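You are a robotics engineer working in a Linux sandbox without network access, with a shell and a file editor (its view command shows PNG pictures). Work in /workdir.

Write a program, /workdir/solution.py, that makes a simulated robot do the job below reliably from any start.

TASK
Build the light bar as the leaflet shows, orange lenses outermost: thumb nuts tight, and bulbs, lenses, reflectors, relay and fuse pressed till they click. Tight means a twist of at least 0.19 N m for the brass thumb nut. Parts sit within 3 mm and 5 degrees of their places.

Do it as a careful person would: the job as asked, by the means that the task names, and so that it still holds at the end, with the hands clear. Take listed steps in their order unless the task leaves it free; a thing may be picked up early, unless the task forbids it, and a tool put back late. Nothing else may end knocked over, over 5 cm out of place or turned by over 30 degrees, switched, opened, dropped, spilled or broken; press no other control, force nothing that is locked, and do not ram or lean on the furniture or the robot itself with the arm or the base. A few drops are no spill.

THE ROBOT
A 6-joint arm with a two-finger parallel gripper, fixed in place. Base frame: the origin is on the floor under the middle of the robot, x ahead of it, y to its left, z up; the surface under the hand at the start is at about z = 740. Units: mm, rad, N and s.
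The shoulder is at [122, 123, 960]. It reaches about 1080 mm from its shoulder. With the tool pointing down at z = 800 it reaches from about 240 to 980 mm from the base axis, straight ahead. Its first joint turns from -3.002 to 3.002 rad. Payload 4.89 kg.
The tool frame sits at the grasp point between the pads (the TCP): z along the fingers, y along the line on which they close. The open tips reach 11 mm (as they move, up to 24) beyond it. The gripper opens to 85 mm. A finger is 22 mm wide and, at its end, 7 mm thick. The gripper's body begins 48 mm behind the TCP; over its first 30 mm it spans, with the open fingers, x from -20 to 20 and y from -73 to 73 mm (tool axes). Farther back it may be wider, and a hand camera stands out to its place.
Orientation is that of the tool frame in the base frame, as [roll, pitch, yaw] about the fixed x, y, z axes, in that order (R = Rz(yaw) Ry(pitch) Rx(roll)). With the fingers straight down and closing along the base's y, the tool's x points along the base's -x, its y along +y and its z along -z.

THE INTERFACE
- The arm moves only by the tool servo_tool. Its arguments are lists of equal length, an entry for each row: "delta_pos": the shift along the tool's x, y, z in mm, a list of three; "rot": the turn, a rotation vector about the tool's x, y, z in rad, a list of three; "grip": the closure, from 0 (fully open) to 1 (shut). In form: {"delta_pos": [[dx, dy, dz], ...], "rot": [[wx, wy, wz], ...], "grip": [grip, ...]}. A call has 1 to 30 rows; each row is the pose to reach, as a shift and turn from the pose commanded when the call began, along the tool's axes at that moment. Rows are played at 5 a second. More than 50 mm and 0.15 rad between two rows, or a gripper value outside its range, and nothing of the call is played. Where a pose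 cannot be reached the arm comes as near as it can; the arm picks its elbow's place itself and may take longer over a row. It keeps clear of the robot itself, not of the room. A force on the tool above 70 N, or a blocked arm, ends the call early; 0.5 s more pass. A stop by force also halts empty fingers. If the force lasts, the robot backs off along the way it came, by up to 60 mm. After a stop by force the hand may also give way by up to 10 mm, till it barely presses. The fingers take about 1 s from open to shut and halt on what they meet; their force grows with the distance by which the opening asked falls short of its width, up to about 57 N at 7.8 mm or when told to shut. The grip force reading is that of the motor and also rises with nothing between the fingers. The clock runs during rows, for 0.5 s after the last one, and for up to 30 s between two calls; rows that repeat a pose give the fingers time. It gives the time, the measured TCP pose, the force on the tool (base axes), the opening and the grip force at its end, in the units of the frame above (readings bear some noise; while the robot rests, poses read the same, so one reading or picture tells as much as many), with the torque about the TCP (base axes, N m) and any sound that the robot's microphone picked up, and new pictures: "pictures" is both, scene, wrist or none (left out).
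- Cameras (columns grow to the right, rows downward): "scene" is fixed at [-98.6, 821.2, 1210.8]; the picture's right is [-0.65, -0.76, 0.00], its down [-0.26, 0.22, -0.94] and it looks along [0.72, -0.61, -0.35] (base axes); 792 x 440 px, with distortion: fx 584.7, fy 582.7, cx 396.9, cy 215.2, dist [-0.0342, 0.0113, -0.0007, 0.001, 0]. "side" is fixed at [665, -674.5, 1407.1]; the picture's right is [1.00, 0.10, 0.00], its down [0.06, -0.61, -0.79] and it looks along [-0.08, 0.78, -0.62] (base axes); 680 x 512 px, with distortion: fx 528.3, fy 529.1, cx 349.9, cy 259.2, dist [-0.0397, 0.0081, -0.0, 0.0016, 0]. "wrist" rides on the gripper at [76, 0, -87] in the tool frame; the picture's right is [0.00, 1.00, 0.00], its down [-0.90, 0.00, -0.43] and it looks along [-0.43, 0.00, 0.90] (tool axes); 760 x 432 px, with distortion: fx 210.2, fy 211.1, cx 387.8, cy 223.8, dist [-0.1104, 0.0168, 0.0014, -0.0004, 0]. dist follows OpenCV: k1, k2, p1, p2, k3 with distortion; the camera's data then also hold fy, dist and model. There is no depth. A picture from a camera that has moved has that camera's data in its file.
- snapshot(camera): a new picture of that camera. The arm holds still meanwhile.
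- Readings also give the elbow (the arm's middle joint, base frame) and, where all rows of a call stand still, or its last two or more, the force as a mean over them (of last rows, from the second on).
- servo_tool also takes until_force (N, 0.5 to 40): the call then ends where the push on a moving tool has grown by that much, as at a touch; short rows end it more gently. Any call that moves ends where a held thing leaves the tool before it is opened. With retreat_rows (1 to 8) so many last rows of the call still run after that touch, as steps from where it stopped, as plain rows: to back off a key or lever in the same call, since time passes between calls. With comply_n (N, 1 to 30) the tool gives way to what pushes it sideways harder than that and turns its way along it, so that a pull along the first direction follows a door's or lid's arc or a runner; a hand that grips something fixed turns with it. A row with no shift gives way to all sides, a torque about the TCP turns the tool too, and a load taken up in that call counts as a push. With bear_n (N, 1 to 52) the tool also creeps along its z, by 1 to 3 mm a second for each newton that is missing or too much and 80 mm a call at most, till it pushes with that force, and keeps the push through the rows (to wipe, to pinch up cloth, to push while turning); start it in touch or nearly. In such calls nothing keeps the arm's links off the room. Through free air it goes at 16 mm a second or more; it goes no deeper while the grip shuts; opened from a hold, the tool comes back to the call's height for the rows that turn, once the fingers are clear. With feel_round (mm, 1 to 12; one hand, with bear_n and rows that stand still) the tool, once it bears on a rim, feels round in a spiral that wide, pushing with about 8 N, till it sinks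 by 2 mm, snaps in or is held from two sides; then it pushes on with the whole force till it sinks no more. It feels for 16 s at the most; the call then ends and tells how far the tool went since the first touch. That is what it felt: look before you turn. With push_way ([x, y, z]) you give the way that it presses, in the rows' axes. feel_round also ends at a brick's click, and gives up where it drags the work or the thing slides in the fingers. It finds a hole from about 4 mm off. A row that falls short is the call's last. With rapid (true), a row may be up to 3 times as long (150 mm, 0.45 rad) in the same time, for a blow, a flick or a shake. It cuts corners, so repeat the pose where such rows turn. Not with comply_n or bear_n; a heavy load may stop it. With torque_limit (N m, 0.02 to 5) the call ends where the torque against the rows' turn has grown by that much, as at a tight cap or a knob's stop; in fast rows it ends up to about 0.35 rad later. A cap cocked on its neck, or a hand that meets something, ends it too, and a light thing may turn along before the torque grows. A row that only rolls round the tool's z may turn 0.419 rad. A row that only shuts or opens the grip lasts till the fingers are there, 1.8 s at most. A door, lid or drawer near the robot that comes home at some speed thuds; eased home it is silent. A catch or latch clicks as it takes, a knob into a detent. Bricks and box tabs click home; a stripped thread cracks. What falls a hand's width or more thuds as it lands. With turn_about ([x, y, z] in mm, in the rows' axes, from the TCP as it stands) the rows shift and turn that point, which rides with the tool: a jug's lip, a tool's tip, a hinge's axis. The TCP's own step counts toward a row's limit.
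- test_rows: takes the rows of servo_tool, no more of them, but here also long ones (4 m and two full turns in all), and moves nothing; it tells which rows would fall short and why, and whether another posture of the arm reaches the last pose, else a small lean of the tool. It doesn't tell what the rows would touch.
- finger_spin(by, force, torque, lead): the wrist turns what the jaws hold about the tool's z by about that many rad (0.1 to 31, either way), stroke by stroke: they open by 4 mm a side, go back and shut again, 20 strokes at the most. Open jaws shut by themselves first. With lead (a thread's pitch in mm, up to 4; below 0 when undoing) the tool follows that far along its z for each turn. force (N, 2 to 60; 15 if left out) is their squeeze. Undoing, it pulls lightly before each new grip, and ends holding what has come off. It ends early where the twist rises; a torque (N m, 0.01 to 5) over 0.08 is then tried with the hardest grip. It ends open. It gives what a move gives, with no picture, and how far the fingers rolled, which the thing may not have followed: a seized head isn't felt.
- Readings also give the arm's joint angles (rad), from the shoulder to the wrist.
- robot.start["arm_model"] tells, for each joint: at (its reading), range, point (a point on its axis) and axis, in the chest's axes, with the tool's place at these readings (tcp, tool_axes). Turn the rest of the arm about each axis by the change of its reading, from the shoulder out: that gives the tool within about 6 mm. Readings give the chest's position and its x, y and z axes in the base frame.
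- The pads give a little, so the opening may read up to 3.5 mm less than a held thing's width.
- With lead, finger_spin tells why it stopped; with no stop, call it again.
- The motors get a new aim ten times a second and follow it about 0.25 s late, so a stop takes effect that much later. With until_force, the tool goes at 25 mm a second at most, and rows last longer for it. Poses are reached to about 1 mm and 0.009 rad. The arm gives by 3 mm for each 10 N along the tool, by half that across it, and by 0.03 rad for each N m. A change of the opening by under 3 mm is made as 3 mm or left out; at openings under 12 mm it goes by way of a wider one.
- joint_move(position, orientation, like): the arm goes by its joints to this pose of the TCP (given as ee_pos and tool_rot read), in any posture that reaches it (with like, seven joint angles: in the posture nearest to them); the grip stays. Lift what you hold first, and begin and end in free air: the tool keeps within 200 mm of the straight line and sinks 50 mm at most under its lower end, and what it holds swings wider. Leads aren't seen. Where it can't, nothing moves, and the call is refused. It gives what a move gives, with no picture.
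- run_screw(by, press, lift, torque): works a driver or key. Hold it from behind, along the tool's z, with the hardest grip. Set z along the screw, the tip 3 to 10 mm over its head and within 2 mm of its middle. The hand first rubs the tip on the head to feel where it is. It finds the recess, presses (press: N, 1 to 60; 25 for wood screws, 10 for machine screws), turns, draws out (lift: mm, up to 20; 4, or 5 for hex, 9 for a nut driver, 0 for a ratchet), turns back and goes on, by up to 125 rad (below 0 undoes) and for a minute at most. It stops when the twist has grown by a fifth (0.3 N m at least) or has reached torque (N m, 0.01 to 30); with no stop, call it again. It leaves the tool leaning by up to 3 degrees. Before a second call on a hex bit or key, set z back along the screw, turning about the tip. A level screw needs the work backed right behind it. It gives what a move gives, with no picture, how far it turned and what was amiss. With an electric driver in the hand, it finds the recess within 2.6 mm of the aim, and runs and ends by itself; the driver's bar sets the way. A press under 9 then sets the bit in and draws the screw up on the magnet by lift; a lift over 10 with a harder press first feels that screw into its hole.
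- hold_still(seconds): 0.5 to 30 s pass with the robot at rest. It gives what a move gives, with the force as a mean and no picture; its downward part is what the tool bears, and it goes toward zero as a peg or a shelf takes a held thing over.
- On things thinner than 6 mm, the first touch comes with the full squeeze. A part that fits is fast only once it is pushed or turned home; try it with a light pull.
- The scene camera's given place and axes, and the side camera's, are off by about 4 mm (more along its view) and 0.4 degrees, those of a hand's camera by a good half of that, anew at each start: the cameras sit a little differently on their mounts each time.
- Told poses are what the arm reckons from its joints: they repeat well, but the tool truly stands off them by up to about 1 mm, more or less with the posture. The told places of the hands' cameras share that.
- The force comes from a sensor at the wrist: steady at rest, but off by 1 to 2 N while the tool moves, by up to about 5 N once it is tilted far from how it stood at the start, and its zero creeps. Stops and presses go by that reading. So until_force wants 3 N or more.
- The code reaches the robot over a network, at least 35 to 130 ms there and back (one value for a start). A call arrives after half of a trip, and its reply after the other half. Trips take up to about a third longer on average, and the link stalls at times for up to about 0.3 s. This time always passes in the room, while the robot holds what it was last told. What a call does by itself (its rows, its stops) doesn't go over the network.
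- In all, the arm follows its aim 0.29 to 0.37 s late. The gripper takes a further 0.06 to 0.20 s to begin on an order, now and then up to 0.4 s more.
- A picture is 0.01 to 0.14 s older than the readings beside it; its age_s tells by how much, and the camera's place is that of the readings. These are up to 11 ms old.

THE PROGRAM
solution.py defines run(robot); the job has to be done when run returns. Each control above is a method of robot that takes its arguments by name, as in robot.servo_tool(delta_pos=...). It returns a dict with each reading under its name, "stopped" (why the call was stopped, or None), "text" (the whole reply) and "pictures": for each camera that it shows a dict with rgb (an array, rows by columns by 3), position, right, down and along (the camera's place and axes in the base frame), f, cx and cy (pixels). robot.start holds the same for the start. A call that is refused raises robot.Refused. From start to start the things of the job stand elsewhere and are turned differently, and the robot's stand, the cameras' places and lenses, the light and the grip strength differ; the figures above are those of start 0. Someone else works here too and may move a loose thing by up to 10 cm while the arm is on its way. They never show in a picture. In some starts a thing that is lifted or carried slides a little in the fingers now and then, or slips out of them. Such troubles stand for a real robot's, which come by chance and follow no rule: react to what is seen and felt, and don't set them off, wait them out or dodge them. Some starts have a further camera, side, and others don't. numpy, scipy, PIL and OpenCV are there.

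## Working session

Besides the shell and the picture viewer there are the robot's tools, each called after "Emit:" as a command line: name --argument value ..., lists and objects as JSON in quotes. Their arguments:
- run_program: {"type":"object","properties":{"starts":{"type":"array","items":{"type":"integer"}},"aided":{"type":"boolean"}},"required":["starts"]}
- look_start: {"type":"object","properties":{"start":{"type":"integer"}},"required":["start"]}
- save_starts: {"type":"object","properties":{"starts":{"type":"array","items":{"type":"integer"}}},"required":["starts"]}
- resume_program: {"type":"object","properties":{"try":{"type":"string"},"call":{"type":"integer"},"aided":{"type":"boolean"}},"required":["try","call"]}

Start 0 reads:
time: 0.0
ee_pos: [533.9, -89.7, 990.2]
tool_rot: [3.142, 0.0, -3.141]
wrist_force: [0.0, 0.0, 0.0]
moment: [0.0, 0.0, 0.0]
grip_width: 85.2
grasp_force: 0.0
joint angles: [-0.469, 0.005, 0.0, 1.965, 1.972, 1.571, -0.468]
elbow: [65.1, 5.1, 1385.0]
chest position: [-0.0, 0.0, 960.0]
chest axes: [[1.0, 0.0004, 0.0], [-0.0004, 1.0, 0.0], [0.0, 0.0, 1.0]]
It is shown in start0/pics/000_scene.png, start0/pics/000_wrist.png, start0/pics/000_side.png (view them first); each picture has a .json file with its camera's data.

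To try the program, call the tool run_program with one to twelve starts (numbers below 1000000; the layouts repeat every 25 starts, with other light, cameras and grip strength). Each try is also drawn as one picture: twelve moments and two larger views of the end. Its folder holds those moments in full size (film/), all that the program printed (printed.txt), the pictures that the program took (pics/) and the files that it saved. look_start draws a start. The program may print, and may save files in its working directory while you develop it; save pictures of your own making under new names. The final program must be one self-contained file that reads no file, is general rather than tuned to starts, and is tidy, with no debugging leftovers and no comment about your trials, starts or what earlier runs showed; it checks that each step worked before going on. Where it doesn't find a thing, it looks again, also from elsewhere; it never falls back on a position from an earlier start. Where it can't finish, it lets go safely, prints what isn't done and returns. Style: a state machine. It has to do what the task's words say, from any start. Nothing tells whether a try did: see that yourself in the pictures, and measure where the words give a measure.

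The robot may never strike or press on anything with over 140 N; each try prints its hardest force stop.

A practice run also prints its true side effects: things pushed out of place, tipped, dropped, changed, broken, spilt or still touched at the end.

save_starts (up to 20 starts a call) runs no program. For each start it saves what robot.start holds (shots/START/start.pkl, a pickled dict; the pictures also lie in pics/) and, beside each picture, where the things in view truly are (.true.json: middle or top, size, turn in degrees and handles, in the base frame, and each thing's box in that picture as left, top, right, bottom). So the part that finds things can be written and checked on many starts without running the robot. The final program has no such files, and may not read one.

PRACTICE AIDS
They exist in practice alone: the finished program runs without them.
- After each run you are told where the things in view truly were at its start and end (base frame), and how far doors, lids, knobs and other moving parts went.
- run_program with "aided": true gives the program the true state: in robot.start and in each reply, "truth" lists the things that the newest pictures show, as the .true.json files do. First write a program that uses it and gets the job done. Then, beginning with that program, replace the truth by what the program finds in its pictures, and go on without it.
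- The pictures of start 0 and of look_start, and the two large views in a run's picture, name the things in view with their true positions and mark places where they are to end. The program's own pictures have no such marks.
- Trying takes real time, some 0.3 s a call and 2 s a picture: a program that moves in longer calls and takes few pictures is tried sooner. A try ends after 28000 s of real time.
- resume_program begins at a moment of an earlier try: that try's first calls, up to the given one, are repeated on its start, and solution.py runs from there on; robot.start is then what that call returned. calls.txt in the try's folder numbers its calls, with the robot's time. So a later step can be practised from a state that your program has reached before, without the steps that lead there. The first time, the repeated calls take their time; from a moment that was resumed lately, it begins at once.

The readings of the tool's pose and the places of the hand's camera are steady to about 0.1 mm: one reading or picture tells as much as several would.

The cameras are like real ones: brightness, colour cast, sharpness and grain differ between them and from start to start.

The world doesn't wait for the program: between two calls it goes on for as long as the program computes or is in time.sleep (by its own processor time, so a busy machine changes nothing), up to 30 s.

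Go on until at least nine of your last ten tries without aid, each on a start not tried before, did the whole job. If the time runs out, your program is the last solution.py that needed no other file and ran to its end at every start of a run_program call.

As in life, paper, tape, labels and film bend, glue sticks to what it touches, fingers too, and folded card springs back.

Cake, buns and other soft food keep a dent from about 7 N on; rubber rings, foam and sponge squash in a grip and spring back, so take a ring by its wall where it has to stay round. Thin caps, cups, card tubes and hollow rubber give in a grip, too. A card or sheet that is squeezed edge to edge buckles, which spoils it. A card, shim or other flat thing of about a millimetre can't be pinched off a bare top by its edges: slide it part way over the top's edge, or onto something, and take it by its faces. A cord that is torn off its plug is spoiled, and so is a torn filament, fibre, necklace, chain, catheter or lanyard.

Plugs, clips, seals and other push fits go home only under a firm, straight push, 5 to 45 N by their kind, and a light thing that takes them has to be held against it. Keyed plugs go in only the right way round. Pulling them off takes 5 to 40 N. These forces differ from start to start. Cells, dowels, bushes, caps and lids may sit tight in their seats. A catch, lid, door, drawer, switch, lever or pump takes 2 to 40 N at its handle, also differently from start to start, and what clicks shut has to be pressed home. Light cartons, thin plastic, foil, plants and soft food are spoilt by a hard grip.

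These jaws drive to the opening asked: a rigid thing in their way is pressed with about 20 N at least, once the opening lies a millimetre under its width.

```bash
cd /workdir; ls -laR . | head -50; cat start0/pics/*.json; nproc; free -g; python3 -c "import cv2, scipy, numpy; print(cv2.__version__, scipy.__version__, numpy.__version__)"; pip list 2>/dev/null
```

```text
.:
total 16
drwxr-xr-x  4 agent agent 4096 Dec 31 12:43 .
drwxr-xr-x 22 root  root  4096 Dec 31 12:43 ..
drwxr-xr-x  2 agent agent 4096 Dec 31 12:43 pics
drwxr-xr-x  3 agent agent 4096 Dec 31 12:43 start0

./pics:
total 8
drwxr-xr-x 2 agent agent 4096 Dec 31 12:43 .
drwxr-xr-x 4 agent agent 4096 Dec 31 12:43 ..

./start0:
total 12
drwxr-xr-x 3 agent agent 4096 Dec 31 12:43 .
drwxr-xr-x 4 agent agent 4096 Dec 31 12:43 ..
drwxr-xr-x 2 agent agent 4096 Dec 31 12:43 pics

./start0/pics:
total 1320
drwxr-xr-x 2 agent agent   4096 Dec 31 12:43 .
drwxr-xr-x 3 agent agent   4096 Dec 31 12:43 ..
-rw-r--r-- 1 agent agent    275 Jan  1  1970 000_scene.json
-rw-r--r-- 1 agent agent 449009 Jan  1  1970 000_scene.png
-rw-r--r-- 1 agent agent    271 Jan  1  1970 000_side.json
-rw-r--r-- 1 agent agent 481465 Jan  1  1970 000_side.png
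-rw-r--r-- 1 agent agent    272 Jan  1  1970 000_wrist.json
-rw-r--r-- 1 agent agent 394435 Jan  1  1970 000_wrist.png
{"position": [-98.6, 821.2, 1210.8], "right": [-0.6456, -0.7637, 0.0], "down": [-0.2642, 0.2233, -0.9383], "along": [0.7166, -0.6057, -0.3459], "f": 584.7, "cx": 396.9, "cy": 215.2, "fy": 582.7, "dist": [-0.0342, 0.0113, -0.0007, 0.001, 0], "model": "radial", "age_s": 0.112}{"position": [665.0, -674.5, 1407.1], "right": [0.9954, 0.0959, 0.0], "down": [0.0592, -0.6145, -0.7867], "along": [-0.0754, 0.7831, -0.6173], "f": 528.3, "cx": 349.9, "cy": 259.2, "fy": 529.1, "dist": [-0.0397, 0.0081, -0.0, 0.0016, 0], "model": "radial", "age_s": 0.09}{"position": [458.1, -89.2, 1078.3], "right": [-0.0008, 1.0, 0.0008], "down": [0.9027, 0.0004, 0.4304], "along": [0.4304, 0.0011, -0.9027], "f": 210.2, "cx": 387.8, "cy": 223.8, "fy": 211.1, "dist": [-0.1104, 0.0168, 0.0014, -0.0004, 0], "model": "radial", "age_s": 0.034}2
               total        used        free      shared  buff/cache   available
Mem:               3           0           3           0           0           3
Swap:              0           0           0
4.12.0 1.16.1 2.3.5
```

View /workdir/start0/pics/000_scene.png

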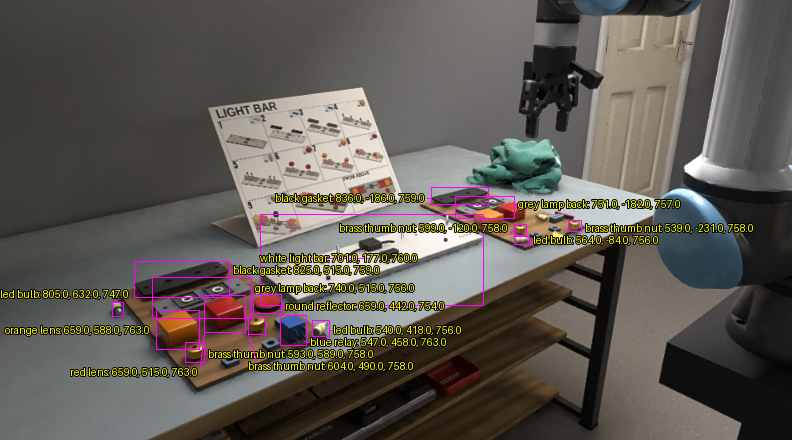

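View /workdir/start0/pics/000_wrist.png

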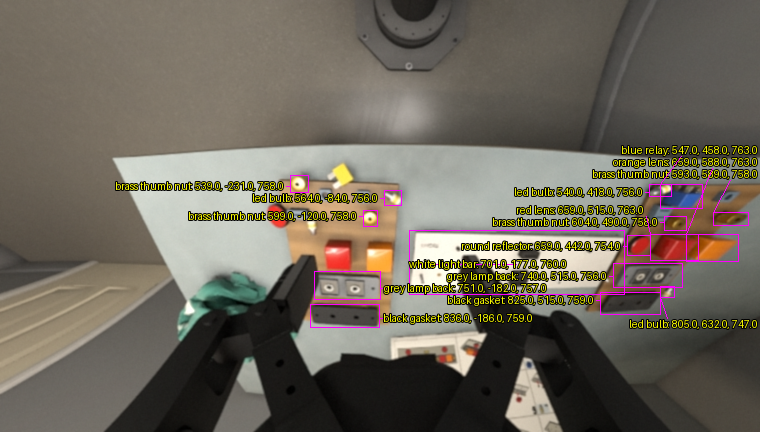

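View /workdir/start0/pics/000_side.png

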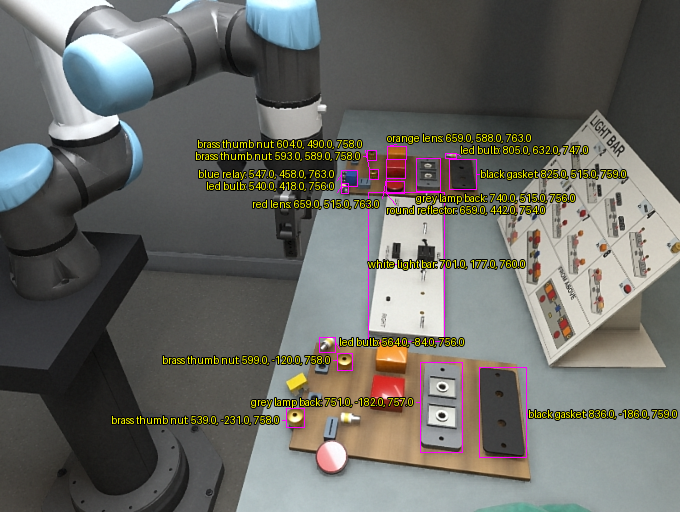

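Emit:
save_starts --starts '[0,1,2,3,4,5,6,7,8,9,10,11,12,13,14,15,16,17,18,19]'

```text
shots/0: start.pkl, pics/000_scene.true.json, pics/000_wrist.true.json, pics/000_side.true.json
shots/1: start.pkl, pics/000_scene.true.json, pics/000_wrist.true.json, pics/000_side.true.json
shots/2: start.pkl, pics/000_scene.true.json, pics/000_wrist.true.json, pics/000_side.true.json
shots/3: start.pkl, pics/000_scene.true.json, pics/000_wrist.true.json, pics/000_side.true.json
shots/4: start.pkl, pics/000_scene.true.json, pics/000_wrist.true.json, pics/000_side.true.json
shots/5: start.pkl, pics/000_scene.true.json, pics/000_wrist.true.json, pics/000_side.true.json
shots/6: start.pkl, pics/000_scene.true.json, pics/000_wrist.true.json, pics/000_side.true.json
shots/7: start.pkl, pics/000_scene.true.json, pics/000_wrist.true.json, pics/000_side.true.json
shots/8: start.pkl, pics/000_scene.true.json, pics/000_wrist.true.json, pics/000_side.true.json
shots/9: start.pkl, pics/000_scene.true.json, pics/000_wrist.true.json, pics/000_side.true.json
shots/10: start.pkl, pics/000_scene.true.json, pics/000_wrist.true.json, pics/000_side.true.json
shots/11: start.pkl, pics/000_scene.true.json, pics/000_wrist.true.json, pics/000_side.true.json
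shots/12: start.pkl, pics/000_scene.true.json, pics/000_wrist.true.json, pics/000_side.true.json
shots/13: start.pkl, pics/000_scene.true.json, pics/000_wrist.true.json, pics/000_side.true.json
shots/14: start.pkl, pics/000_scene.true.json, pics/000_wrist.true.json, pics/000_side.true.json
shots/15: start.pkl, pics/000_scene.true.json, pics/000_wrist.true.json, pics/000_side.true.json
shots/16: start.pkl, pics/000_scene.true.json, pics/000_wrist.true.json, pics/000_side.true.json
shots/17: start.pkl, pics/000_scene.true.json, pics/000_wrist.true.json, pics/000_side.true.json
shots/18: start.pkl, pics/000_scene.true.json, pics/000_wrist.true.json, pics/000_side.true.json
shots/19: start.pkl, pics/000_scene.true.json, pics/000_wrist.true.json, pics/000_side.true.json
```

```bash
cd /workdir; ls -R shots | head -30; cat shots/0/pics/*side*.true.json
```

```text
shots:
0
1
10
11
12
13
14
15
16
17
18
19
2
3
4
5
6
7
8
9

shots/0:
pics
start.pkl

shots/0/pics:
000_scene.json
000_scene.png
000_scene.true.json
{"time_s": 0.0, "things": [{"name": "white light bar", "centre": [701.0, 177.0, 760.0], "size": [440.0, 130.0, 40.0], "yaw": -92.0, "tilt": 0, "foot_top_z": [740.0, 780.0], "box": [368, 192, 444, 341]}, {"name": "black gasket", "centre": [825.0, 515.0, 759.0], "size": [148.0, 56.0, 4.0], "yaw": -90.0, "tilt": 0, "foot_top_z": [757.0, 761.0], "box": [449, 159, 476, 189]}, {"name": "grey lamp back", "centre": [740.0, 515.0, 756.0], "size": [148.0, 56.0, 15.0], "yaw": -90.0, "tilt": 0, "foot_top_z": [749.0, 764.0], "box": [416, 158, 440, 191]}, {"name": "black gasket", "centre": [836.0, -186.0, 759.0], "size": [148.0, 56.0, 4.0], "yaw": -93.0, "tilt": 0, "foot_top_z": [757.0, 761.0], "box": [479, 367, 526, 457]}, {"name": "grey lamp back", "centre": [751.0, -182.0, 757.0], "size":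 [148.0, 56.0, 15.0], "yaw": -93.0, "tilt": 0, "foot_top_z": [749.0, 764.0], "box": [420, 362, 462, 452]}, {"name": "brass thumb nut", "centre": [593.0, 589.0, 758.0], "size": [23.0, 23.0, 18.0], "yaw": -90.0, "tilt": 0, "foot_top_z": [749.0, 767.0], "box": [367, 150, 376, 160]}, {"name": "led bulb", "centre": [805.0, 632.0, 747.0], "size": [14.0, 14.0, 28.0], "yaw": 85.0, "tilt": 90, "foot_top_z": [738.0, 755.0], "box": [445, 153, 456, 158]}, {"name": "brass thumb nut", "centre": [604.0, 490.0, 758.0], "size": [23.0, 23.0, 18.0], "yaw": 83.0, "tilt": 0, "foot_top_z": [749.0, 767.0], "box": [369, 169, 378, 179]}, {"name": "led bulb", "centre": [540.0, 418.0, 756.0], "size": [14.0, 14.0, 28.0], "yaw": 25.0, "tilt": 90, "foot_top_z": [747.0, 764.0], "box": [341, 183, 348, 193]}, {"name": "orange lens", "centre": [659.0, 588.0, 763.0], "size": [44.0, 48.0, 29.0], "yaw": -90.0, "tilt": 0, "foot_top_z": [749.0, 778.0], "box": [387, 146, 406, 159]}, {"name": "red lens", "centre": [659.0, 515.0, 763.0], "size": [44.0, 48.0, 29.0], "yaw": -90.0, "tilt": 0, "foot_top_z": [749.0, 778.0], "box": [386, 159, 405, 178]}, {"name": "round reflector", "centre": [659.0, 442.0, 754.0], "size": [44.0, 44.0, 10.0], "yaw": -90.0, "tilt": 0, "foot_top_z": [749.0, 759.0], "box": [386, 181, 404, 193]}, {"name": "blue relay", "centre": [547.0, 458.0, 763.0], "size": [28.0, 28.0, 37.0], "yaw": -176.0, "tilt": 90, "foot_top_z": [749.0, 777.0], "box": [341, 170, 357, 186]}, {"name": "brass thumb nut", "centre": [539.0, -231.0, 758.0], "size": [23.0, 23.0, 18.0], "yaw": -104.0, "tilt": 0, "foot_top_z": [749.0, 767.0], "box": [286, 408, 304, 427]}, {"name": "led bulb", "centre": [564.0, -84.0, 756.0], "size": [14.0, 14.0, 28.0], "yaw": -177.0, "tilt": 90, "foot_top_z": [749.0, 763.0], "box": [319, 337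, 335, 352]}, {"name": "brass thumb nut", "centre": [599.0, -120.0, 758.0], "size": [23.0, 23.0, 18.0], "yaw": -94.0, "tilt": 0, "foot_top_z": [749.0, 767.0], "box": [337, 353, 352, 370]}]}
```

```bash
cd /workdir; python3 -c "
import pickle
s=pickle.load(open('shots/0/start.pkl','rb'))
for k,v in s.items():
    if k=='pictures':
        for c,p in v.items(): print(c,{a:(b if a!='rgb' else b.shape) for a,b in p.items()})
    else: print(k,v)
"
python3 -c "
import json,glob
for s in range(0,4):
    print('start',s)
    seen=set()
    for f in glob.glob(f'/workdir/shots/{s}/pics/*.true.json'):
        for t in json.load(open(f))['things']:
            k=(t['name'],tuple(t['centre']))
            if k in seen: continue
            seen.add(k); print('  ',{a:b for a,b in t.items() if a!='box'}.values())
"
```

```text
stopped None
text time: 0.0
ee_pos: [533.9, -89.7, 990.2]
tool_rot: [3.142, 0.0, -3.141]
wrist_force: [0.0, 0.0, 0.0]
moment: [0.0, 0.0, 0.0]
grip_width: 85.2
grasp_force: 0.0
joint angles: [-0.469, 0.005, 0.0, 1.965, 1.972, 1.571, -0.468]
elbow: [65.1, 5.1, 1385.0]
chest position: [-0.0, 0.0, 960.0]
chest axes: [[1.0, 0.0004, 0.0], [-0.0004, 1.0, 0.0], [0.0, 0.0, 1.0]]
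time 0.0
ee_pos [533.9, -89.7, 990.2]
tool_rot [3.142, 0.0, -3.141]
wrist_force [0.0, 0.0, 0.0]
moment [0.0, 0.0, 0.0]
grip_width 85.2
grasp_force 0.0
joint angles [-0.469, 0.005, 0.0, 1.965, 1.972, 1.571, -0.468]
elbow [65.1, 5.1, 1385.0]
chest position [-0.0, 0.0, 960.0]
chest axes [[1.0, 0.0004, 0.0], [-0.0004, 1.0, 0.0], [0.0, 0.0, 1.0]]
scene {'position': array([ -98.6,  821.2, 1210.8]), 'right': array([-0.6456, -0.7637,  0.    ]), 'down': array([-0.2642,  0.2233, -0.9383]), 'along': array([ 0.7166, -0.6057, -0.3459]), 'f': 584.7, 'cx': 396.9, 'cy': 215.2, 'fy': 582.7, 'dist': array([-0.0342,  0.0113, -0.0007,  0.001 ,  0.    ]), 'model': 'radial', 'age_s': 0.112, 'rgb': (440, 792, 3)}
wrist {'position': array([ 458.1,  -89.2, 1078.3]), 'right': array([-8.e-04,  1.e+00,  8.e-04]), 'down': array([9.027e-01, 4.000e-04, 4.304e-01]), 'along': array([ 0.4304,  0.0011, -0.9027]), 'f': 210.2, 'cx': 387.8, 'cy': 223.8, 'fy': 211.1, 'dist': array([-0.1104,  0.0168,  0.0014, -0.0004,  0.    ]), 'model': 'radial', 'age_s': 0.034, 'rgb': (432, 760, 3)}
side {'position': array([ 665. , -674.5, 1407.1]), 'right': array([0.9954, 0.0959, 0.    ]), 'down': array([ 0.0592, -0.6145, -0.7867]), 'along': array([-0.0754,  0.7831, -0.6173]), 'f': 528.3, 'cx': 349.9, 'cy': 259.2, 'fy': 529.1, 'dist': array([-0.0397,  0.0081, -0.    ,  0.0016,  0.    ]), 'model': 'radial', 'age_s': 0.09, 'rgb': (512, 680, 3)}
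arm_model {'at': [-0.46897, 0.00559, 0.0, 1.96559, 1.97135, 1.57132, -0.46845], 'range': [[-2.96706, 2.96706], [-1.65806, 1.95477], [0.0, 0.0], [0.03491, 2.86234], [-1.15192, 4.76475], [-2.96706, 2.96706], [-3.05433, 3.05433]], 'point': [[60.0, 0.0, 0.0], [122.4, 123.1, 0.0], [122.4, 123.1, 0.0], [65.3, 5.2, 425.0], [387.3, -158.0, 272.2], [444.7, -44.7, 272.2], [533.9, -89.9, 172.2]], 'axis': [[0.0, 0.0, 1.0], [0.452, 0.892, 0.0], [0.0, 0.0, 0.0], [0.452, 0.892, 0.0], [-0.452, -0.892, 0.0], [-0.892, 0.452, -0.0002], [0.0, -0.0005, -1.0]], 'slides': [False, False, False, False, False, False, False], 'tcp': [533.9, -90.0, 30.2], 'tool_axes': [[-1.0, 0.0005, 0.0], [0.0005, 1.0, -0.0005], [0.0, -0.0005, -1.0]]}
start 0
   dict_values(['white light bar', [701.0, 177.0, 760.0], [440.0, 130.0, 40.0], -92.0, 0, [740.0, 780.0]])
   dict_values(['black gasket', [825.0, 515.0, 759.0], [148.0, 56.0, 4.0], -90.0, 0, [757.0, 761.0]])
   dict_values(['grey lamp back', [740.0, 515.0, 756.0], [148.0, 56.0, 15.0], -90.0, 0, [749.0, 764.0]])
   dict_values(['black gasket', [836.0, -186.0, 759.0], [148.0, 56.0, 4.0], -93.0, 0, [757.0, 761.0]])
   dict_values(['grey lamp back', [751.0, -182.0, 757.0], [148.0, 56.0, 15.0], -93.0, 0, [749.0, 764.0]])
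   dict_values(['brass thumb nut', [593.0, 589.0, 758.0], [23.0, 23.0, 18.0], -90.0, 0, [749.0, 767.0]])
   dict_values(['led bulb', [805.0, 632.0, 747.0], [14.0, 14.0, 28.0], 85.0, 90, [738.0, 755.0]])
   dict_values(['brass thumb nut', [604.0, 490.0, 758.0], [23.0, 23.0, 18.0], 83.0, 0, [749.0, 767.0]])
   dict_values(['led bulb', [540.0, 418.0, 756.0], [14.0, 14.0, 28.0], 25.0, 90, [747.0, 764.0]])
   dict_values(['orange lens', [659.0, 588.0, 763.0], [44.0, 48.0, 29.0], -90.0, 0, [749.0, 778.0]])
   dict_values(['red lens', [659.0, 515.0, 763.0], [44.0, 48.0, 29.0], -90.0, 0, [749.0, 778.0]])
   dict_values(['round reflector', [659.0, 442.0, 754.0], [44.0, 44.0, 10.0], -90.0, 0, [749.0, 759.0]])
   dict_values(['blue relay', [547.0, 458.0, 763.0], [28.0, 28.0, 37.0], -176.0, 90, [749.0, 777.0]])
   dict_values(['brass thumb nut', [539.0, -231.0, 758.0], [23.0, 23.0, 18.0], -104.0, 0, [749.0, 767.0]])
   dict_values(['led bulb', [564.0, -84.0, 756.0], [14.0, 14.0, 28.0], -177.0, 90, [749.0, 763.0]])
   dict_values(['brass thumb nut', [599.0, -120.0, 758.0], [23.0, 23.0, 18.0], -94.0, 0, [749.0, 767.0]])
start 1
   dict_values(['white light bar', [830.0, 211.0, 760.0], [440.0, 130.0, 40.0], -90.0, 0, [740.0, 780.0]])
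   dict_values(['black gasket', [927.0, 580.0, 759.0], [148.0, 56.0, 4.0], -86.0, 0, [757.0, 761.0]])
   dict_values(['grey lamp back', [842.0, 574.0, 756.0], [148.0, 56.0, 15.0], -86.0, 0, [749.0, 764.0]])
   dict_values(['black gasket', [925.0, -135.0, 759.0], [148.0, 56.0, 4.0], -90.0, 0, [757.0, 761.0]])
   dict_values(['grey lamp back', [837.0, -185.0, 757.0], [148.0, 56.0, 15.0], -94.0, 0, [749.0, 764.0]])
   dict_values(['brass thumb nut', [705.0, 609.0, 758.0], [23.0, 23.0, 18.0], -2.0, 0, [749.0, 767.0]])
   dict_values(['led bulb', [643.0, 509.0, 756.0], [14.0, 14.0, 28.0], 57.0, 90, [749.0, 763.0]])
   dict_values(['brass thumb nut', [701.0, 549.0, 758.0], [23.0, 23.0, 18.0], 121.0, 0, [749.0, 767.0]])
   dict_values(['led bulb', [658.0, 564.0, 756.0], [14.0, 14.0, 28.0], -11.0, 90, [749.0, 763.0]])
   dict_values(['orange lens', [761.0, 659.0, 763.0], [44.0, 48.0, 29.0], -135.0, 0, [749.0, 778.0]])
   dict_values(['red lens', [761.0, 569.0, 763.0], [44.0, 48.0, 29.0], -86.0, 0, [749.0, 778.0]])
   dict_values(['round reflector', [766.0, 496.0, 754.0], [44.0, 44.0, 10.0], -86.0, 0, [749.0, 759.0]])
   dict_values(['blue relay', [650.0, 458.0, 763.0], [28.0, 28.0, 37.0], -96.0, 90, [749.0, 777.0]])
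   dict_values(['brass thumb nut', [588.0, -42.0, 749.0], [23.0, 23.0, 18.0], -94.0, 180, [740.0, 758.0]])
   dict_values(['led bulb', [670.0, -99.0, 756.0], [14.0, 14.0, 28.0], 148.0, 90, [747.0, 764.0]])
   dict_values(['brass thumb nut', [614.0, -250.0, 752.0], [23.0, 23.0, 18.0], -2.0, 90, [740.0, 763.0]])
start 2
   dict_values(['white light bar', [664.0, 277.0, 760.0], [440.0, 130.0, 40.0], -88.0, 0, [740.0, 780.0]])
   dict_values(['black gasket', [775.0, 615.0, 759.0], [148.0, 56.0, 4.0], -90.0, 0, [757.0, 761.0]])
   dict_values(['grey lamp back', [690.0, 615.0, 756.0], [148.0, 56.0, 15.0], -90.0, 0, [749.0, 764.0]])
   dict_values(['black gasket', [775.0, -85.0, 759.0], [148.0, 56.0, 4.0], -90.0, 0, [757.0, 761.0]])
   dict_values(['grey lamp back', [690.0, -85.0, 757.0], [148.0, 56.0, 15.0], -90.0, 0, [749.0, 764.0]])
   dict_values(['brass thumb nut', [519.0, 698.0, 758.0], [23.0, 23.0, 18.0], 162.0, 0, [749.0, 767.0]])
   dict_values(['led bulb', [525.0, 651.0, 756.0], [14.0, 14.0, 28.0], 118.0, 90, [748.0, 764.0]])
   dict_values(['brass thumb nut', [535.0, 609.0, 758.0], [23.0, 23.0, 18.0], 1.0, 0, [749.0, 767.0]])
   dict_values(['led bulb', [557.0, 708.0, 756.0], [14.0, 14.0, 28.0], 108.0, 90, [747.0, 764.0]])
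   dict_values(['orange lens', [609.0, 688.0, 763.0], [44.0, 48.0, 29.0], -90.0, 0, [749.0, 778.0]])
   dict_values(['red lens', [609.0, 615.0, 763.0], [44.0, 48.0, 29.0], -90.0, 0, [749.0, 778.0]])
   dict_values(['round reflector', [609.0, 542.0, 754.0], [44.0, 44.0, 10.0], -90.0, 0, [749.0, 759.0]])
   dict_values(['blue relay', [456.0, 513.0, 754.0], [28.0, 28.0, 37.0], -165.0, 90, [740.0, 768.0]])
   dict_values(['brass thumb nut', [471.0, -165.0, 750.0], [23.0, 23.0, 18.0], 179.0, 11, [739.0, 761.0]])
   dict_values(['led bulb', [556.0, -152.0, 756.0], [14.0, 14.0, 28.0], -6.0, 90, [747.0, 764.0]])
   dict_values(['brass thumb nut', [447.0, -86.0, 749.0], [23.0, 23.0, 18.0], 25.0, 180, [740.0, 758.0]])
start 3
   dict_values(['white light bar', [778.0, 206.0, 760.0], [440.0, 130.0, 40.0], -82.0, 0, [740.0, 780.0]])
   dict_values(['black gasket', [825.0, 565.0, 759.0], [148.0, 56.0, 4.0], -90.0, 0, [757.0, 761.0]])
   dict_values(['grey lamp back', [740.0, 565.0, 756.0], [148.0, 56.0, 15.0], -90.0, 0, [749.0, 764.0]])
   dict_values(['black gasket', [825.0, -135.0, 759.0], [148.0, 56.0, 4.0], -90.0, 0, [757.0, 761.0]])
   dict_values(['grey lamp back', [740.0, -135.0, 757.0], [148.0, 56.0, 15.0], -90.0, 0, [749.0, 764.0]])
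   dict_values(['brass thumb nut', [559.0, 651.0, 758.0], [23.0, 23.0, 18.0], 38.0, 0, [749.0, 767.0]])
   dict_values(['led bulb', [517.0, 549.0, 750.0], [14.0, 14.0, 28.0], -150.0, 63, [736.0, 764.0]])
   dict_values(['brass thumb nut', [593.0, 577.0, 758.0], [23.0, 23.0, 18.0], -90.0, 0, [749.0, 767.0]])
   dict_values(['led bulb', [499.0, 529.0, 747.0], [14.0, 14.0, 28.0], -41.0, 90, [739.0, 755.0]])
   dict_values(['orange lens', [659.0, 638.0, 763.0], [44.0, 48.0, 29.0], -90.0, 0, [749.0, 778.0]])
   dict_values(['red lens', [659.0, 565.0, 763.0], [44.0, 48.0, 29.0], -90.0, 0, [749.0, 778.0]])
   dict_values(['round reflector', [659.0, 492.0, 754.0], [44.0, 44.0, 10.0], -90.0, 0, [749.0, 759.0]])
   dict_values(['blue relay', [580.0, 451.0, 759.0], [28.0, 28.0, 37.0], -79.0, 90, [740.0, 778.0]])
   dict_values(['brass thumb nut', [756.0, -255.0, 752.0], [23.0, 23.0, 18.0], -176.0, 90, [737.0, 767.0]])
   dict_values(['led bulb', [625.0, -86.0, 756.0], [14.0, 14.0, 28.0], -129.0, 90, [747.0, 764.0]])
   dict_values(['brass thumb nut', [593.0, -168.0, 758.0], [23.0, 23.0, 18.0], 123.0, 0, [749.0, 767.0]])
```

Emit:
save_starts --starts '[20,21,22,23,24]'

```text
shots/20: start.pkl, pics/000_scene.true.json, pics/000_wrist.true.json, pics/000_side.true.json
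shots/21: start.pkl, pics/000_scene.true.json, pics/000_wrist.true.json, pics/000_side.true.json
shots/22: start.pkl, pics/000_scene.true.json, pics/000_wrist.true.json, pics/000_side.true.json
shots/23: start.pkl, pics/000_scene.true.json, pics/000_wrist.true.json, pics/000_side.true.json
shots/24: start.pkl, pics/000_scene.true.json, pics/000_wrist.true.json, pics/000_side.true.json
```

```bash
cd /workdir; mkdir -p v; python3 -c "
import pickle,cv2,numpy as np
ims=[]
for s in range(25):
    st=pickle.load(open(f'shots/{s}/start.pkl','rb'))
    print(s,st['ee_pos'],st['tool_rot'],st['joint angles'],st['chest position'],[ (c,p['rgb'].shape,round(p['f']),np.round(p['position'])) for c,p in st['pictures'].items()])
"
python3 -c "
import json,glob
from collections import defaultdict
D=defaultdict(list)
for s in range(25):
    seen=set()
    for f in glob.glob(f'/workdir/shots/{s}/pics/*.true.json'):
        for t in json.load(open(f))['things']:
            k=(t['name'],tuple(t['centre']))
            if k in seen: continue
            seen.add(k); D[t['name']].append((s,*[int(x) for x in t['centre']],int(t['yaw']),t['tilt']))
for k,v in D.items():
    print(k); print(' '.join(str(x).replace(' ','') for x in v))
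"
```

```text
0 [533.9, -89.7, 990.2] [3.142, 0.0, -3.141] [-0.469, 0.005, 0.0, 1.965, 1.972, 1.571, -0.468] [-0.0, 0.0, 960.0] [('scene', (440, 792, 3), 585, array([ -99.,  821., 1211.])), ('wrist', (432, 760, 3), 210, array([ 458.,  -89., 1078.])), ('side', (512, 680, 3), 528, array([ 665., -674., 1407.]))]
1 [564.7, -142.6, 1066.3] [-3.142, 0.0, -3.141] [-0.534, 0.052, 0.0, 1.714, 1.766, 1.571, -0.534] [-0.1, 0.1, 960.0] [('scene', (440, 792, 3), 544, array([ 220., -584., 1217.])), ('wrist', (432, 760, 3), 210, array([ 489., -143., 1154.])), ('side', (512, 680, 3), 590, array([ 184.,  857., 1449.]))]
2 [625.3, -76.4, 985.5] [-3.141, 0.0, -3.142] [-0.372, 0.216, 0.0, 1.74, 1.958, 1.571, -0.372] [-0.1, -0.1, 960.0] [('scene', (440, 792, 3), 585, array([-220.,  800., 1179.])), ('wrist', (432, 760, 3), 210, array([ 550.,  -76., 1074.])), ('side', (512, 680, 3), 491, array([1068., -304., 1514.]))]
3 [561.7, -171.3, 1015.5] [-3.141, 0.0, -3.14] [-0.585, 0.098, 0.0, 1.798, 1.895, 1.571, -0.585] [-0.1, 0.1, 960.1] [('scene', (440, 792, 3), 560, array([ -44., -439., 1315.])), ('wrist', (432, 760, 3), 210, array([ 486., -172., 1104.])), ('side', (512, 680, 3), 596, array([  44.,  725., 1548.]))]
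4 [493.0, 17.5, 981.7] [-3.141, 0.0, 3.141] [-0.274, -0.11, 0.0, 2.098, 1.988, 1.571, -0.274] [-0.1, 0.1, 959.9] [('scene', (440, 792, 3), 585, array([ 205., -608., 1126.])), ('wrist', (432, 760, 3), 210, array([ 417.,   18., 1070.])), ('side', (512, 680, 3), 550, array([ 198.,  778., 1532.]))]
5 [324.8, 326.2, 1058.2] [-3.14, -0.002, 3.14] [0.564, -0.204, 0.0, 1.969, 1.765, 1.571, 0.565] [0.0, -0.0, 960.1] [('scene', (440, 792, 3), 573, array([ 503., -549., 1242.])), ('wrist', (432, 760, 3), 210, array([ 249.,  326., 1146.])), ('side', (512, 680, 3), 441, array([ 838., -214., 1627.]))]
6 [527.7, 182.1, 994.6] [3.141, 0.0, 3.142] [0.101, 0.047, 0.0, 1.911, 1.958, 1.571, 0.101] [-0.2, 0.2, 959.8] [('scene', (440, 792, 3), 585, array([ -66., -337., 1190.])), ('wrist', (432, 760, 3), 210, array([ 451.,  182., 1082.])), ('side', (512, 680, 3), 650, array([  38., -200., 2006.]))]
7 [516.5, 268.7, 1019.6] [3.141, 0.002, -3.14] [0.276, 0.093, 0.0, 1.792, 1.887, 1.571, 0.274] [-0.1, -0.1, 959.9] [('scene', (440, 792, 3), 562, array([ -39.,  827., 1248.])), ('wrist', (432, 760, 3), 210, array([ 441.,  269., 1108.])), ('side', (512, 680, 3), 526, array([ 220., -641., 1429.]))]
8 [157.6, 436.6, 1082.1] [3.141, 0.0, 3.141] [1.047, -0.143, 0.0, 1.859, 1.716, 1.571, 1.047] [0.2, 0.0, 960.1] [('scene', (440, 792, 3), 540, array([ 734., -532., 1080.])), ('wrist', (432, 760, 3), 210, array([  82.,  436., 1170.])), ('side', (512, 680, 3), 632, array([ 988., -577., 1674.]))]
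9 [441.8, 206.0, 1083.3] [3.142, 0.0, 3.142] [0.182, -0.18, 0.0, 1.887, 1.707, 1.571, 0.18] [0.1, 0.1, 959.9] [('scene', (440, 792, 3), 585, array([ 174., -534., 1229.])), ('wrist', (432, 760, 3), 210, array([ 366.,  205., 1171.])), ('side', (512, 680, 3), 675, array([   73., -1044.,  1908.]))]
10 [226.3, 415.0, 1033.3] [3.142, 0.0, -3.14] [0.885, -0.12, 0.0, 1.965, 1.847, 1.571, 0.885] [0.0, 0.0, 960.1] [('scene', (440, 792, 3), 585, array([  34., -419., 1296.])), ('wrist', (432, 760, 3), 210, array([ 150.,  414., 1122.])), ('side', (512, 680, 3), 466, array([ 863., -392., 1577.]))]
11 [488.9, -38.6, 1000.7] [-3.141, -0.002, -3.14] [-0.407, -0.134, 0.0, 2.066, 1.93, 1.571, -0.408] [-0.1, 0.1, 960.0] [('scene', (440, 792, 3), 585, array([ 114., -553., 1062.])), ('wrist', (432, 760, 3), 210, array([ 414.,  -39., 1089.])), ('side', (512, 680, 3), 444, array([ 356.,  794., 1700.]))]
12 [567.3, 297.8, 1029.6] [3.142, 0.0, -3.14] [0.302, 0.223, 0.0, 1.613, 1.838, 1.571, 0.3] [0.1, 0.0, 960.0] [('scene', (440, 792, 3), 585, array([-320., -727., 1273.])), ('wrist', (432, 760, 3), 210, array([ 492.,  297., 1118.])), ('side', (512, 680, 3), 537, array([ -26.,  758., 1406.]))]
13 [629.6, 147.7, 1035.6] [-3.141, 0.002, -3.141] [0.024, 0.22, 0.0, 1.6, 1.822, 1.571, 0.023] [-0.0, -0.1, 960.0] [('scene', (440, 792, 3), 573, array([ -89., -406., 1289.])), ('wrist', (432, 760, 3), 210, array([ 555.,  148., 1124.])), ('side', (512, 680, 3), 675, array([ 178., -753., 1754.]))]
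14 [560.8, 60.6, 1040.6] [3.14, -0.002, -3.142] [-0.148, 0.019, 0.0, 1.815, 1.833, 1.569, -0.148] [0.1, 0.0, 959.9] [('scene', (440, 792, 3), 585, array([  33., -491., 1148.])), ('wrist', (432, 760, 3), 210, array([ 486.,   61., 1129.])), ('side', (512, 680, 3), 666, array([1158., -697., 1728.]))]
15 [399.7, 392.5, 1009.5] [3.142, 0.0, 3.141] [0.595, 0.077, 0.0, 1.838, 1.915, 1.571, 0.595] [0.1, -0.1, 959.9] [('scene', (440, 792, 3), 579, array([ 302., -688., 1071.])), ('wrist', (432, 760, 3), 210, array([ 324.,  393., 1097.])), ('side', (512, 680, 3), 588, array([   2.,  754., 1552.]))]
16 [280.9, 520.3, 1043.0] [-3.142, 0.0, -3.14] [0.93, 0.162, 0.0, 1.653, 1.815, 1.571, 0.929] [0.1, 0.1, 960.1] [('scene', (440, 792, 3), 585, array([  -2., -367., 1199.])), ('wrist', (432, 760, 3), 210, array([ 206.,  520., 1131.])), ('side', (512, 680, 3), 675, array([ 260., -714., 1622.]))]
17 [416.0, 207.7, 1035.1] [-3.142, 0.0, 3.14] [0.197, -0.213, 0.0, 2.039, 1.826, 1.571, 0.199] [-0.0, 0.1, 960.0] [('scene', (440, 792, 3), 585, array([ -16.,  872., 1194.])), ('wrist', (432, 760, 3), 210, array([ 341.,  208., 1123.])), ('side', (512, 680, 3), 675, array([  10., -675., 1682.]))]
18 [343.5, 316.9, 1016.1] [3.141, 0.002, 3.14] [0.52, -0.164, 0.0, 2.049, 1.887, 1.571, 0.522] [0.2, -0.0, 959.9] [('scene', (440, 792, 3), 585, array([  11., -524., 1073.])), ('wrist', (432, 760, 3), 210, array([ 268.,  317., 1104.])), ('side', (512, 680, 3), 469, array([ 281.,  778., 1702.]))]
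19 [535.6, 164.0, 1026.8] [3.138, -0.002, -3.142] [0.059, 0.024, 0.0, 1.847, 1.871, 1.567, 0.061] [0.1, -0.0, 960.1] [('scene', (440, 792, 3), 499, array([ 149., -572., 1308.])), ('wrist', (432, 760, 3), 210, array([ 460.,  164., 1115.])), ('side', (512, 680, 3), 511, array([ 312.,  801., 1622.]))]
20 [333.9, 465.8, 987.7] [3.141, -0.001, -3.141] [0.789, 0.145, 0.0, 1.82, 1.963, 1.571, 0.787] [-0.0, 0.0, 960.1] [('scene', (440, 792, 3), 585, array([ 620., -447., 1292.])), ('wrist', (432, 760, 3), 210, array([ 258.,  465., 1076.])), ('side', (512, 680, 3), 675, array([1408., -149., 1562.]))]
21 [535.8, 120.4, 1004.6] [3.142, 0.0, 3.14] [-0.03, 0.014, 0.0, 1.918, 1.93, 1.571, -0.028] [0.0, -0.1, 960.0] [('scene', (440, 792, 3), 585, array([ 120., -597., 1101.])), ('wrist', (432, 760, 3), 210, array([ 461.,  120., 1093.])), ('side', (512, 680, 3), 480, array([ 193.,  883., 1612.]))]
22 [560.6, -179.8, 990.6] [3.141, 0.0, -3.14] [-0.6, 0.124, 0.0, 1.838, 1.962, 1.571, -0.6] [0.1, 0.0, 960.1] [('scene', (440, 792, 3), 585, array([  11., -536., 1119.])), ('wrist', (432, 760, 3), 210, array([ 486., -180., 1079.])), ('side', (512, 680, 3), 558, array([  71.,  737., 1668.]))]
23 [456.5, -137.8, 1078.8] [-3.142, -0.002, -3.14] [-0.66, -0.213, 0.0, 1.923, 1.709, 1.571, -0.661] [-0.1, -0.1, 959.9] [('scene', (440, 792, 3), 585, array([  46., -500., 1118.])), ('wrist', (432, 760, 3), 210, array([ 380., -138., 1167.])), ('side', (512, 680, 3), 540, array([ 474., -349., 1663.]))]
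24 [355.9, 318.2, 1081.4] [-3.14, -0.004, 3.138] [0.508, -0.175, 0.0, 1.887, 1.707, 1.571, 0.511] [-0.0, -0.1, 960.0] [('scene', (440, 792, 3), 561, array([-142., -364., 1284.])), ('wrist', (432, 760, 3), 210, array([ 280.,  318., 1170.])), ('side', (512, 680, 3), 456, array([ 476.,  804., 1665.]))]
white light bar
(0,701,177,760,-92,0) (1,830,211,760,-90,0) (2,664,277,760,-88,0) (3,778,206,760,-82,0) (4,815,211,760,-87,0) (5,613,488,760,-45,0) (6,651,368,760,-91,0) (7,736,172,760,-89,0) (8,564,457,760,-46,0) (9,792,211,760,-96,0) (10,775,315,760,-90,0) (11,755,270,760,-96,0) (12,687,203,760,-120,0) (13,717,221,760,-101,0) (14,788,223,760,-87,0) (15,659,264,760,-91,0) (16,713,355,760,-90,0) (17,717,205,760,-93,0) (18,678,273,760,-95,0) (19,650,205,760,-90,0) (20,477,515,760,-45,0) (21,685,273,760,-94,0) (22,648,277,760,91,0) (23,704,305,760,-92,0) (24,684,220,760,-96,0)
black gasket
(0,825,515,759,-90,0) (0,836,-186,759,-93,0) (1,927,580,759,-86,0) (1,925,-135,759,-90,0) (2,775,615,759,-90,0) (2,775,-85,759,-90,0) (3,825,565,759,-90,0) (3,825,-135,759,-90,0) (4,929,585,759,-86,0) (4,925,-135,759,-90,0) (5,398,777,759,-43,0) (5,901,267,759,-49,0) (6,775,715,759,-90,0) (6,783,11,759,-93,0) (7,825,515,759,-90,0) (7,825,-185,759,-90,0) (8,396,771,759,-45,0) (8,891,276,759,-45,0) (9,925,565,759,-90,0) (9,925,-135,759,-90,0) (10,867,674,759,-90,0) (10,875,-35,759,-90,0) (11,825,615,759,-90,0) (11,823,-81,759,-89,0) (12,825,556,759,-91,0) (12,825,-135,759,-90,0) (13,825,565,759,-90,0) (13,825,-135,759,-90,0) (14,875,565,759,-90,0) (14,875,-135,759,-90,0) (15,784,622,759,-89,0) (15,781,-93,759,-94,0) (16,825,715,759,-90,0) (16,825,15,759,-90,0) (17,825,565,759,-90,0) (17,825,-135,759,-90,0) (18,782,619,759,-92,0) (18,781,-79,759,-86,0) (19,776,559,759,-91,0) (19,775,-135,759,-90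,0) (20,325,841,759,-45,0) (20,817,350,759,-44,0) (21,782,622,759,-89,0) (21,775,-85,759,-90,0) (22,775,615,759,-90,0) (22,775,-85,759,-90,0) (23,825,665,759,-90,0) (23,825,-35,759,-90,0) (24,775,565,759,-90,0) (24,775,-135,759,-90,0)
grey lamp back
(0,740,515,756,-90,0) (0,751,-182,757,-93,0) (1,842,574,756,-86,0) (1,837,-185,757,-94,0) (2,690,615,756,-90,0) (2,690,-85,757,-90,0) (3,740,565,756,-90,0) (3,740,-135,757,-90,0) (4,848,544,756,87,0) (4,840,-135,757,-90,0) (5,340,715,757,-43,0) (5,836,211,756,-49,0) (6,690,715,756,-90,0) (6,712,-14,756,87,0) (7,740,515,756,-90,0) (7,740,-185,757,-90,0) (8,336,711,757,-45,0) (8,831,216,757,-45,0) (9,840,565,757,-90,0) (9,840,-135,756,-90,0) (10,782,674,756,-90,0) (10,790,-35,757,-90,0) (11,740,615,756,-90,0) (11,738,-83,756,-89,0) (12,740,557,756,-91,0) (12,740,-135,757,-90,0) (13,740,565,756,-90,0) (13,740,-135,756,-90,0) (14,790,565,757,-90,0) (14,790,-135,757,-90,0) (15,699,620,756,-89,0) (15,696,-88,757,-94,0) (16,740,715,757,-90,0) (16,740,15,757,-90,0) (17,740,565,756,-90,0) (17,740,-135,756,-90,0) (18,697,622,757,-92,0) (18,704,-118,756,-80,0) (19,691,561,756,-91,0) (19,690,-135,757,-90,0) (20,265,781,757,-45,0) (20,758,288,756,-44,0) (21,697,621,757,-89,0) (21,690,-85,757,-90,0) (22,690,615,756,-90,0) (22,690,-85,756,-90,0) (23,740,665,756,-90,0) (23,740,-35,757,-90,0) (24,690,565,756,-90,0) (24,690,-135,757,-90,0)
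brass thumb nut
(0,593,589,758,-90,0) (0,604,490,758,83,0) (0,539,-231,758,-104,0) (0,599,-120,758,-94,0) (1,705,609,758,-2,0) (1,701,549,758,121,0) (1,588,-42,749,-94,180) (1,614,-250,752,-2,90) (2,519,698,758,162,0) (2,535,609,758,1,0) (2,471,-165,750,179,11) (2,447,-86,749,25,180) (3,559,651,758,38,0) (3,593,577,758,-90,0) (3,756,-255,752,-176,90) (3,593,-168,758,123,0) (4,663,646,758,-139,0) (4,697,580,758,-86,0) (4,878,-244,750,17,10) (4,696,-173,758,71,0) (5,103,655,749,136,180) (5,231,616,758,-43,0) (5,714,236,758,-71,0) (5,750,8,758,-16,0) (6,543,789,758,-90,0) (6,551,697,758,-128,0) (6,555,97,758,-93,0) (6,552,35,758,-93,0) (7,594,571,758,-145,0) (7,593,527,758,-90,0) (7,772,-307,752,-7,90) (7,593,-173,758,-90,0) (8,267,447,749,-34,0) (8,223,615,758,-45,0) (8,670,173,758,-86,0) (8,718,120,758,-45,0) (9,643,652,758,4,0) (9,704,582,758,-37,0) (9,693,-61,758,-90,0) (9,738,-187,758,155,0) (10,623,767,758,16,0) (10,635,687,758,-90,0) (10,571,-15,750,90,11) (10,643,-23,758,-90,0) (11,566,686,758,-151,0) (11,593,627,758,-90,0) (11,540,-80,758,-45,0) (11,535,-173,758,163,0) (12,568,657,758,66,0) (12,593,571,758,-91,0) (12,628,-70,758,-165,0) (12,600,-309,749,149,0) (13,593,639,758,-90,0) (13,602,551,758,-19,0) (13,593,-61,758,-90,0) (13,608,-143,758,-6,0) (14,599,688,752,179,90) (14,645,559,758,43,0) (14,650,-82,758,-162,0) (14,591,1,749,90,180) (15,550,690,758,-89,0) (15,552,628,758,-89,0) (15,463,-178,752,13,90) (15,609,-20,758,-28,0) (16,540,832,752,-180,90) (16,589,694,758,155,0) (16,590,125,750,-165,10) (16,585,48,758,-103,0) (17,587,619,758,-156,0) (17,593,577,758,-90,0) (17,598,-78,758,-139,0) (17,642,-77,758,-3,0) (18,549,507,749,45,0) (18,550,640,758,-92,0) (18,525,-71,759,159,5) (18,516,-183,758,-176,0) (19,548,662,758,176,0) (19,554,549,758,55,0) (19,544,-110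,758,-139,0) (19,553,-258,749,-54,0) (20,168,847,752,-136,90) (20,164,665,758,-159,0) (20,603,234,758,-44,0) (20,643,164,758,139,0) (21,444,700,749,34,180) (21,555,597,758,-90,0) (21,600,-176,758,-13,0) (21,465,-136,752,-89,90) (22,689,724,750,0,11) (22,543,627,758,-90,0) (22,553,-72,758,68,0) (22,496,-17,758,115,0) (23,593,739,758,-90,0) (23,593,677,758,-90,0) (23,554,44,758,-7,0) (23,806,-144,750,81,11) (24,488,467,758,117,0) (24,543,577,758,-90,0) (24,525,-92,758,-139,0) (24,490,-191,758,-106,0)
led bulb
(0,805,632,747,85,90) (0,540,418,756,25,90) (0,564,-84,756,-177,90) (1,643,509,756,57,90) (1,658,564,756,-11,90) (1,670,-99,756,148,90) (2,525,651,756,118,90) (2,557,708,756,108,90) (2,556,-152,756,-6,90) (3,517,549,750,-150,63) (3,499,529,747,-41,90) (3,625,-86,756,-129,90) (4,614,617,747,52,90) (4,611,537,747,-177,90) (4,748,-210,756,-107,90) (5,180,606,763,-43,0) (5,186,652,756,-75,90) (5,721,183,756,33,90) (6,489,788,756,71,90) (6,466,694,747,-165,90) (6,532,-3,756,-15,90) (7,545,608,756,-13,90) (7,502,526,747,170,90) (7,488,-162,747,9,90) (8,189,581,756,-97,90) (8,233,552,756,-61,90) (8,655,39,747,-120,90) (9,617,539,747,157,90) (9,648,583,756,91,90) (9,669,-189,756,-25,90) (10,579,684,756,-15,90) (10,575,602,756,-74,90) (10,602,40,756,76,90) (11,510,717,747,-158,90) (11,551,596,763,-90,0) (11,539,-11,756,14,90) (12,512,507,747,165,90) (12,554,522,756,-179,90) (12,610,-162,756,131,90) (13,547,474,756,-150,90) (13,539,653,756,91,90) (13,557,-191,756,19,90) (14,618,618,756,-170,90) (14,788,680,747,97,90) (14,569,-130,747,-161,90) (15,541,482,747,44,90) (15,514,699,756,-85,90) (15,718,-205,747,-36,90) (16,518,745,747,165,90) (16,572,735,756,39,90) (16,525,133,747,88,90) (17,545,582,756,90,90) (17,517,530,747,175,90) (17,607,-223,756,44,90) (18,470,602,747,-176,90) (18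,479,699,747,175,90) (18,541,-120,756,-54,90) (19,487,526,756,19,90) (19,472,644,750,152,107) (19,463,-72,747,179,90) (20,53,702,756,119,90) (20,192,868,747,141,90) (20,549,147,747,8,90) (21,630,664,756,152,90) (21,526,648,756,131,90) (21,547,33,747,53,90) (22,787,732,747,101,90) (22,465,601,747,-137,90) (22,495,-132,756,-160,90) (23,551,708,763,-90,0) (23,508,795,747,-52,90) (23,590,51,756,166,90) (24,557,608,756,-169,90) (24,495,638,756,-33,90) (24,536,-154,756,50,90)
orange lens
(0,659,588,763,-90,0) (1,761,659,763,-135,0) (2,609,688,763,-90,0) (3,659,638,763,-90,0) (4,747,641,763,37,0) (5,206,710,763,89,0) (6,603,826,761,19,14) (7,659,588,763,-90,0) (8,166,664,763,-38,0) (9,714,676,761,61,13) (10,702,748,763,-90,0) (11,659,688,763,-90,0) (12,660,631,763,-91,0) (13,671,664,763,-15,0) (14,709,638,763,-90,0) (15,616,691,763,-89,0) (16,621,813,763,66,0) (17,659,638,763,-90,0) (18,565,701,763,-80,0) (19,601,648,763,-79,0) (20,123,714,763,-141,0) (21,609,725,763,31,16) (22,609,688,763,-90,0) (23,659,738,763,-90,0) (24,609,638,763,-90,0)
red lens
(0,659,515,763,-90,0) (1,761,569,763,-86,0) (2,609,615,763,-90,0) (3,659,565,763,-90,0) (4,764,573,763,-86,0) (5,285,656,763,-43,0) (6,609,715,763,-90,0) (7,659,515,763,-90,0) (8,279,653,763,-45,0) (9,776,569,763,1,0) (10,701,675,763,-90,0) (11,659,615,763,-90,0) (12,659,558,763,-91,0) (13,667,558,763,118,0) (14,709,565,763,-90,0) (15,618,618,763,-89,0) (16,659,715,763,-90,0) (17,659,565,763,-90,0) (18,619,633,763,168,0) (19,610,562,763,-91,0) (20,208,724,763,-45,0) (21,616,620,763,-89,0) (22,593,605,763,-96,0) (23,659,665,763,-90,0) (24,609,565,763,-90,0)
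round reflector
(0,659,442,754,-90,0) (1,766,496,754,-86,0) (2,609,542,754,-90,0) (3,659,492,754,-90,0) (4,769,500,754,-86,0) (5,338,606,754,-43,0) (6,609,642,754,-90,0) (7,659,442,754,-90,0) (8,320,602,754,-63,0) (9,759,492,754,-90,0) (10,701,602,754,-90,0) (11,659,542,754,-90,0) (12,661,497,754,90,0) (13,659,492,754,-90,0) (14,709,492,754,-90,0) (15,620,545,754,-89,0) (16,659,642,754,-90,0) (17,659,492,754,-90,0) (18,613,552,754,-92,0) (19,582,487,754,151,0) (20,260,672,754,-45,0) (21,617,547,754,-89,0) (22,609,542,754,-90,0) (23,659,592,754,-90,0) (24,609,492,754,-90,0)
blue relay
(0,547,458,763,-176,90) (1,650,458,763,-96,90) (2,456,513,754,-165,90) (3,580,451,759,-79,90) (4,660,471,763,-93,90) (5,304,867,754,111,90) (6,493,656,763,174,90) (7,585,447,768,-90,0) (8,209,726,763,151,90) (9,649,441,758,-115,180) (10,627,607,768,-90,0) (11,536,542,763,-173,90) (12,538,471,763,-179,90) (13,808,694,754,101,90) (14,641,434,754,-116,90) (15,497,568,763,151,90) (16,548,645,763,-157,90) (17,591,466,763,-87,90) (18,504,552,763,-168,90) (19,482,476,763,-167,90) (20,166,584,763,-154,90) (21,492,546,763,-179,90) (22,479,520,763,-143,90) (23,552,587,763,110,90) (24,487,571,763,-164,90)
```

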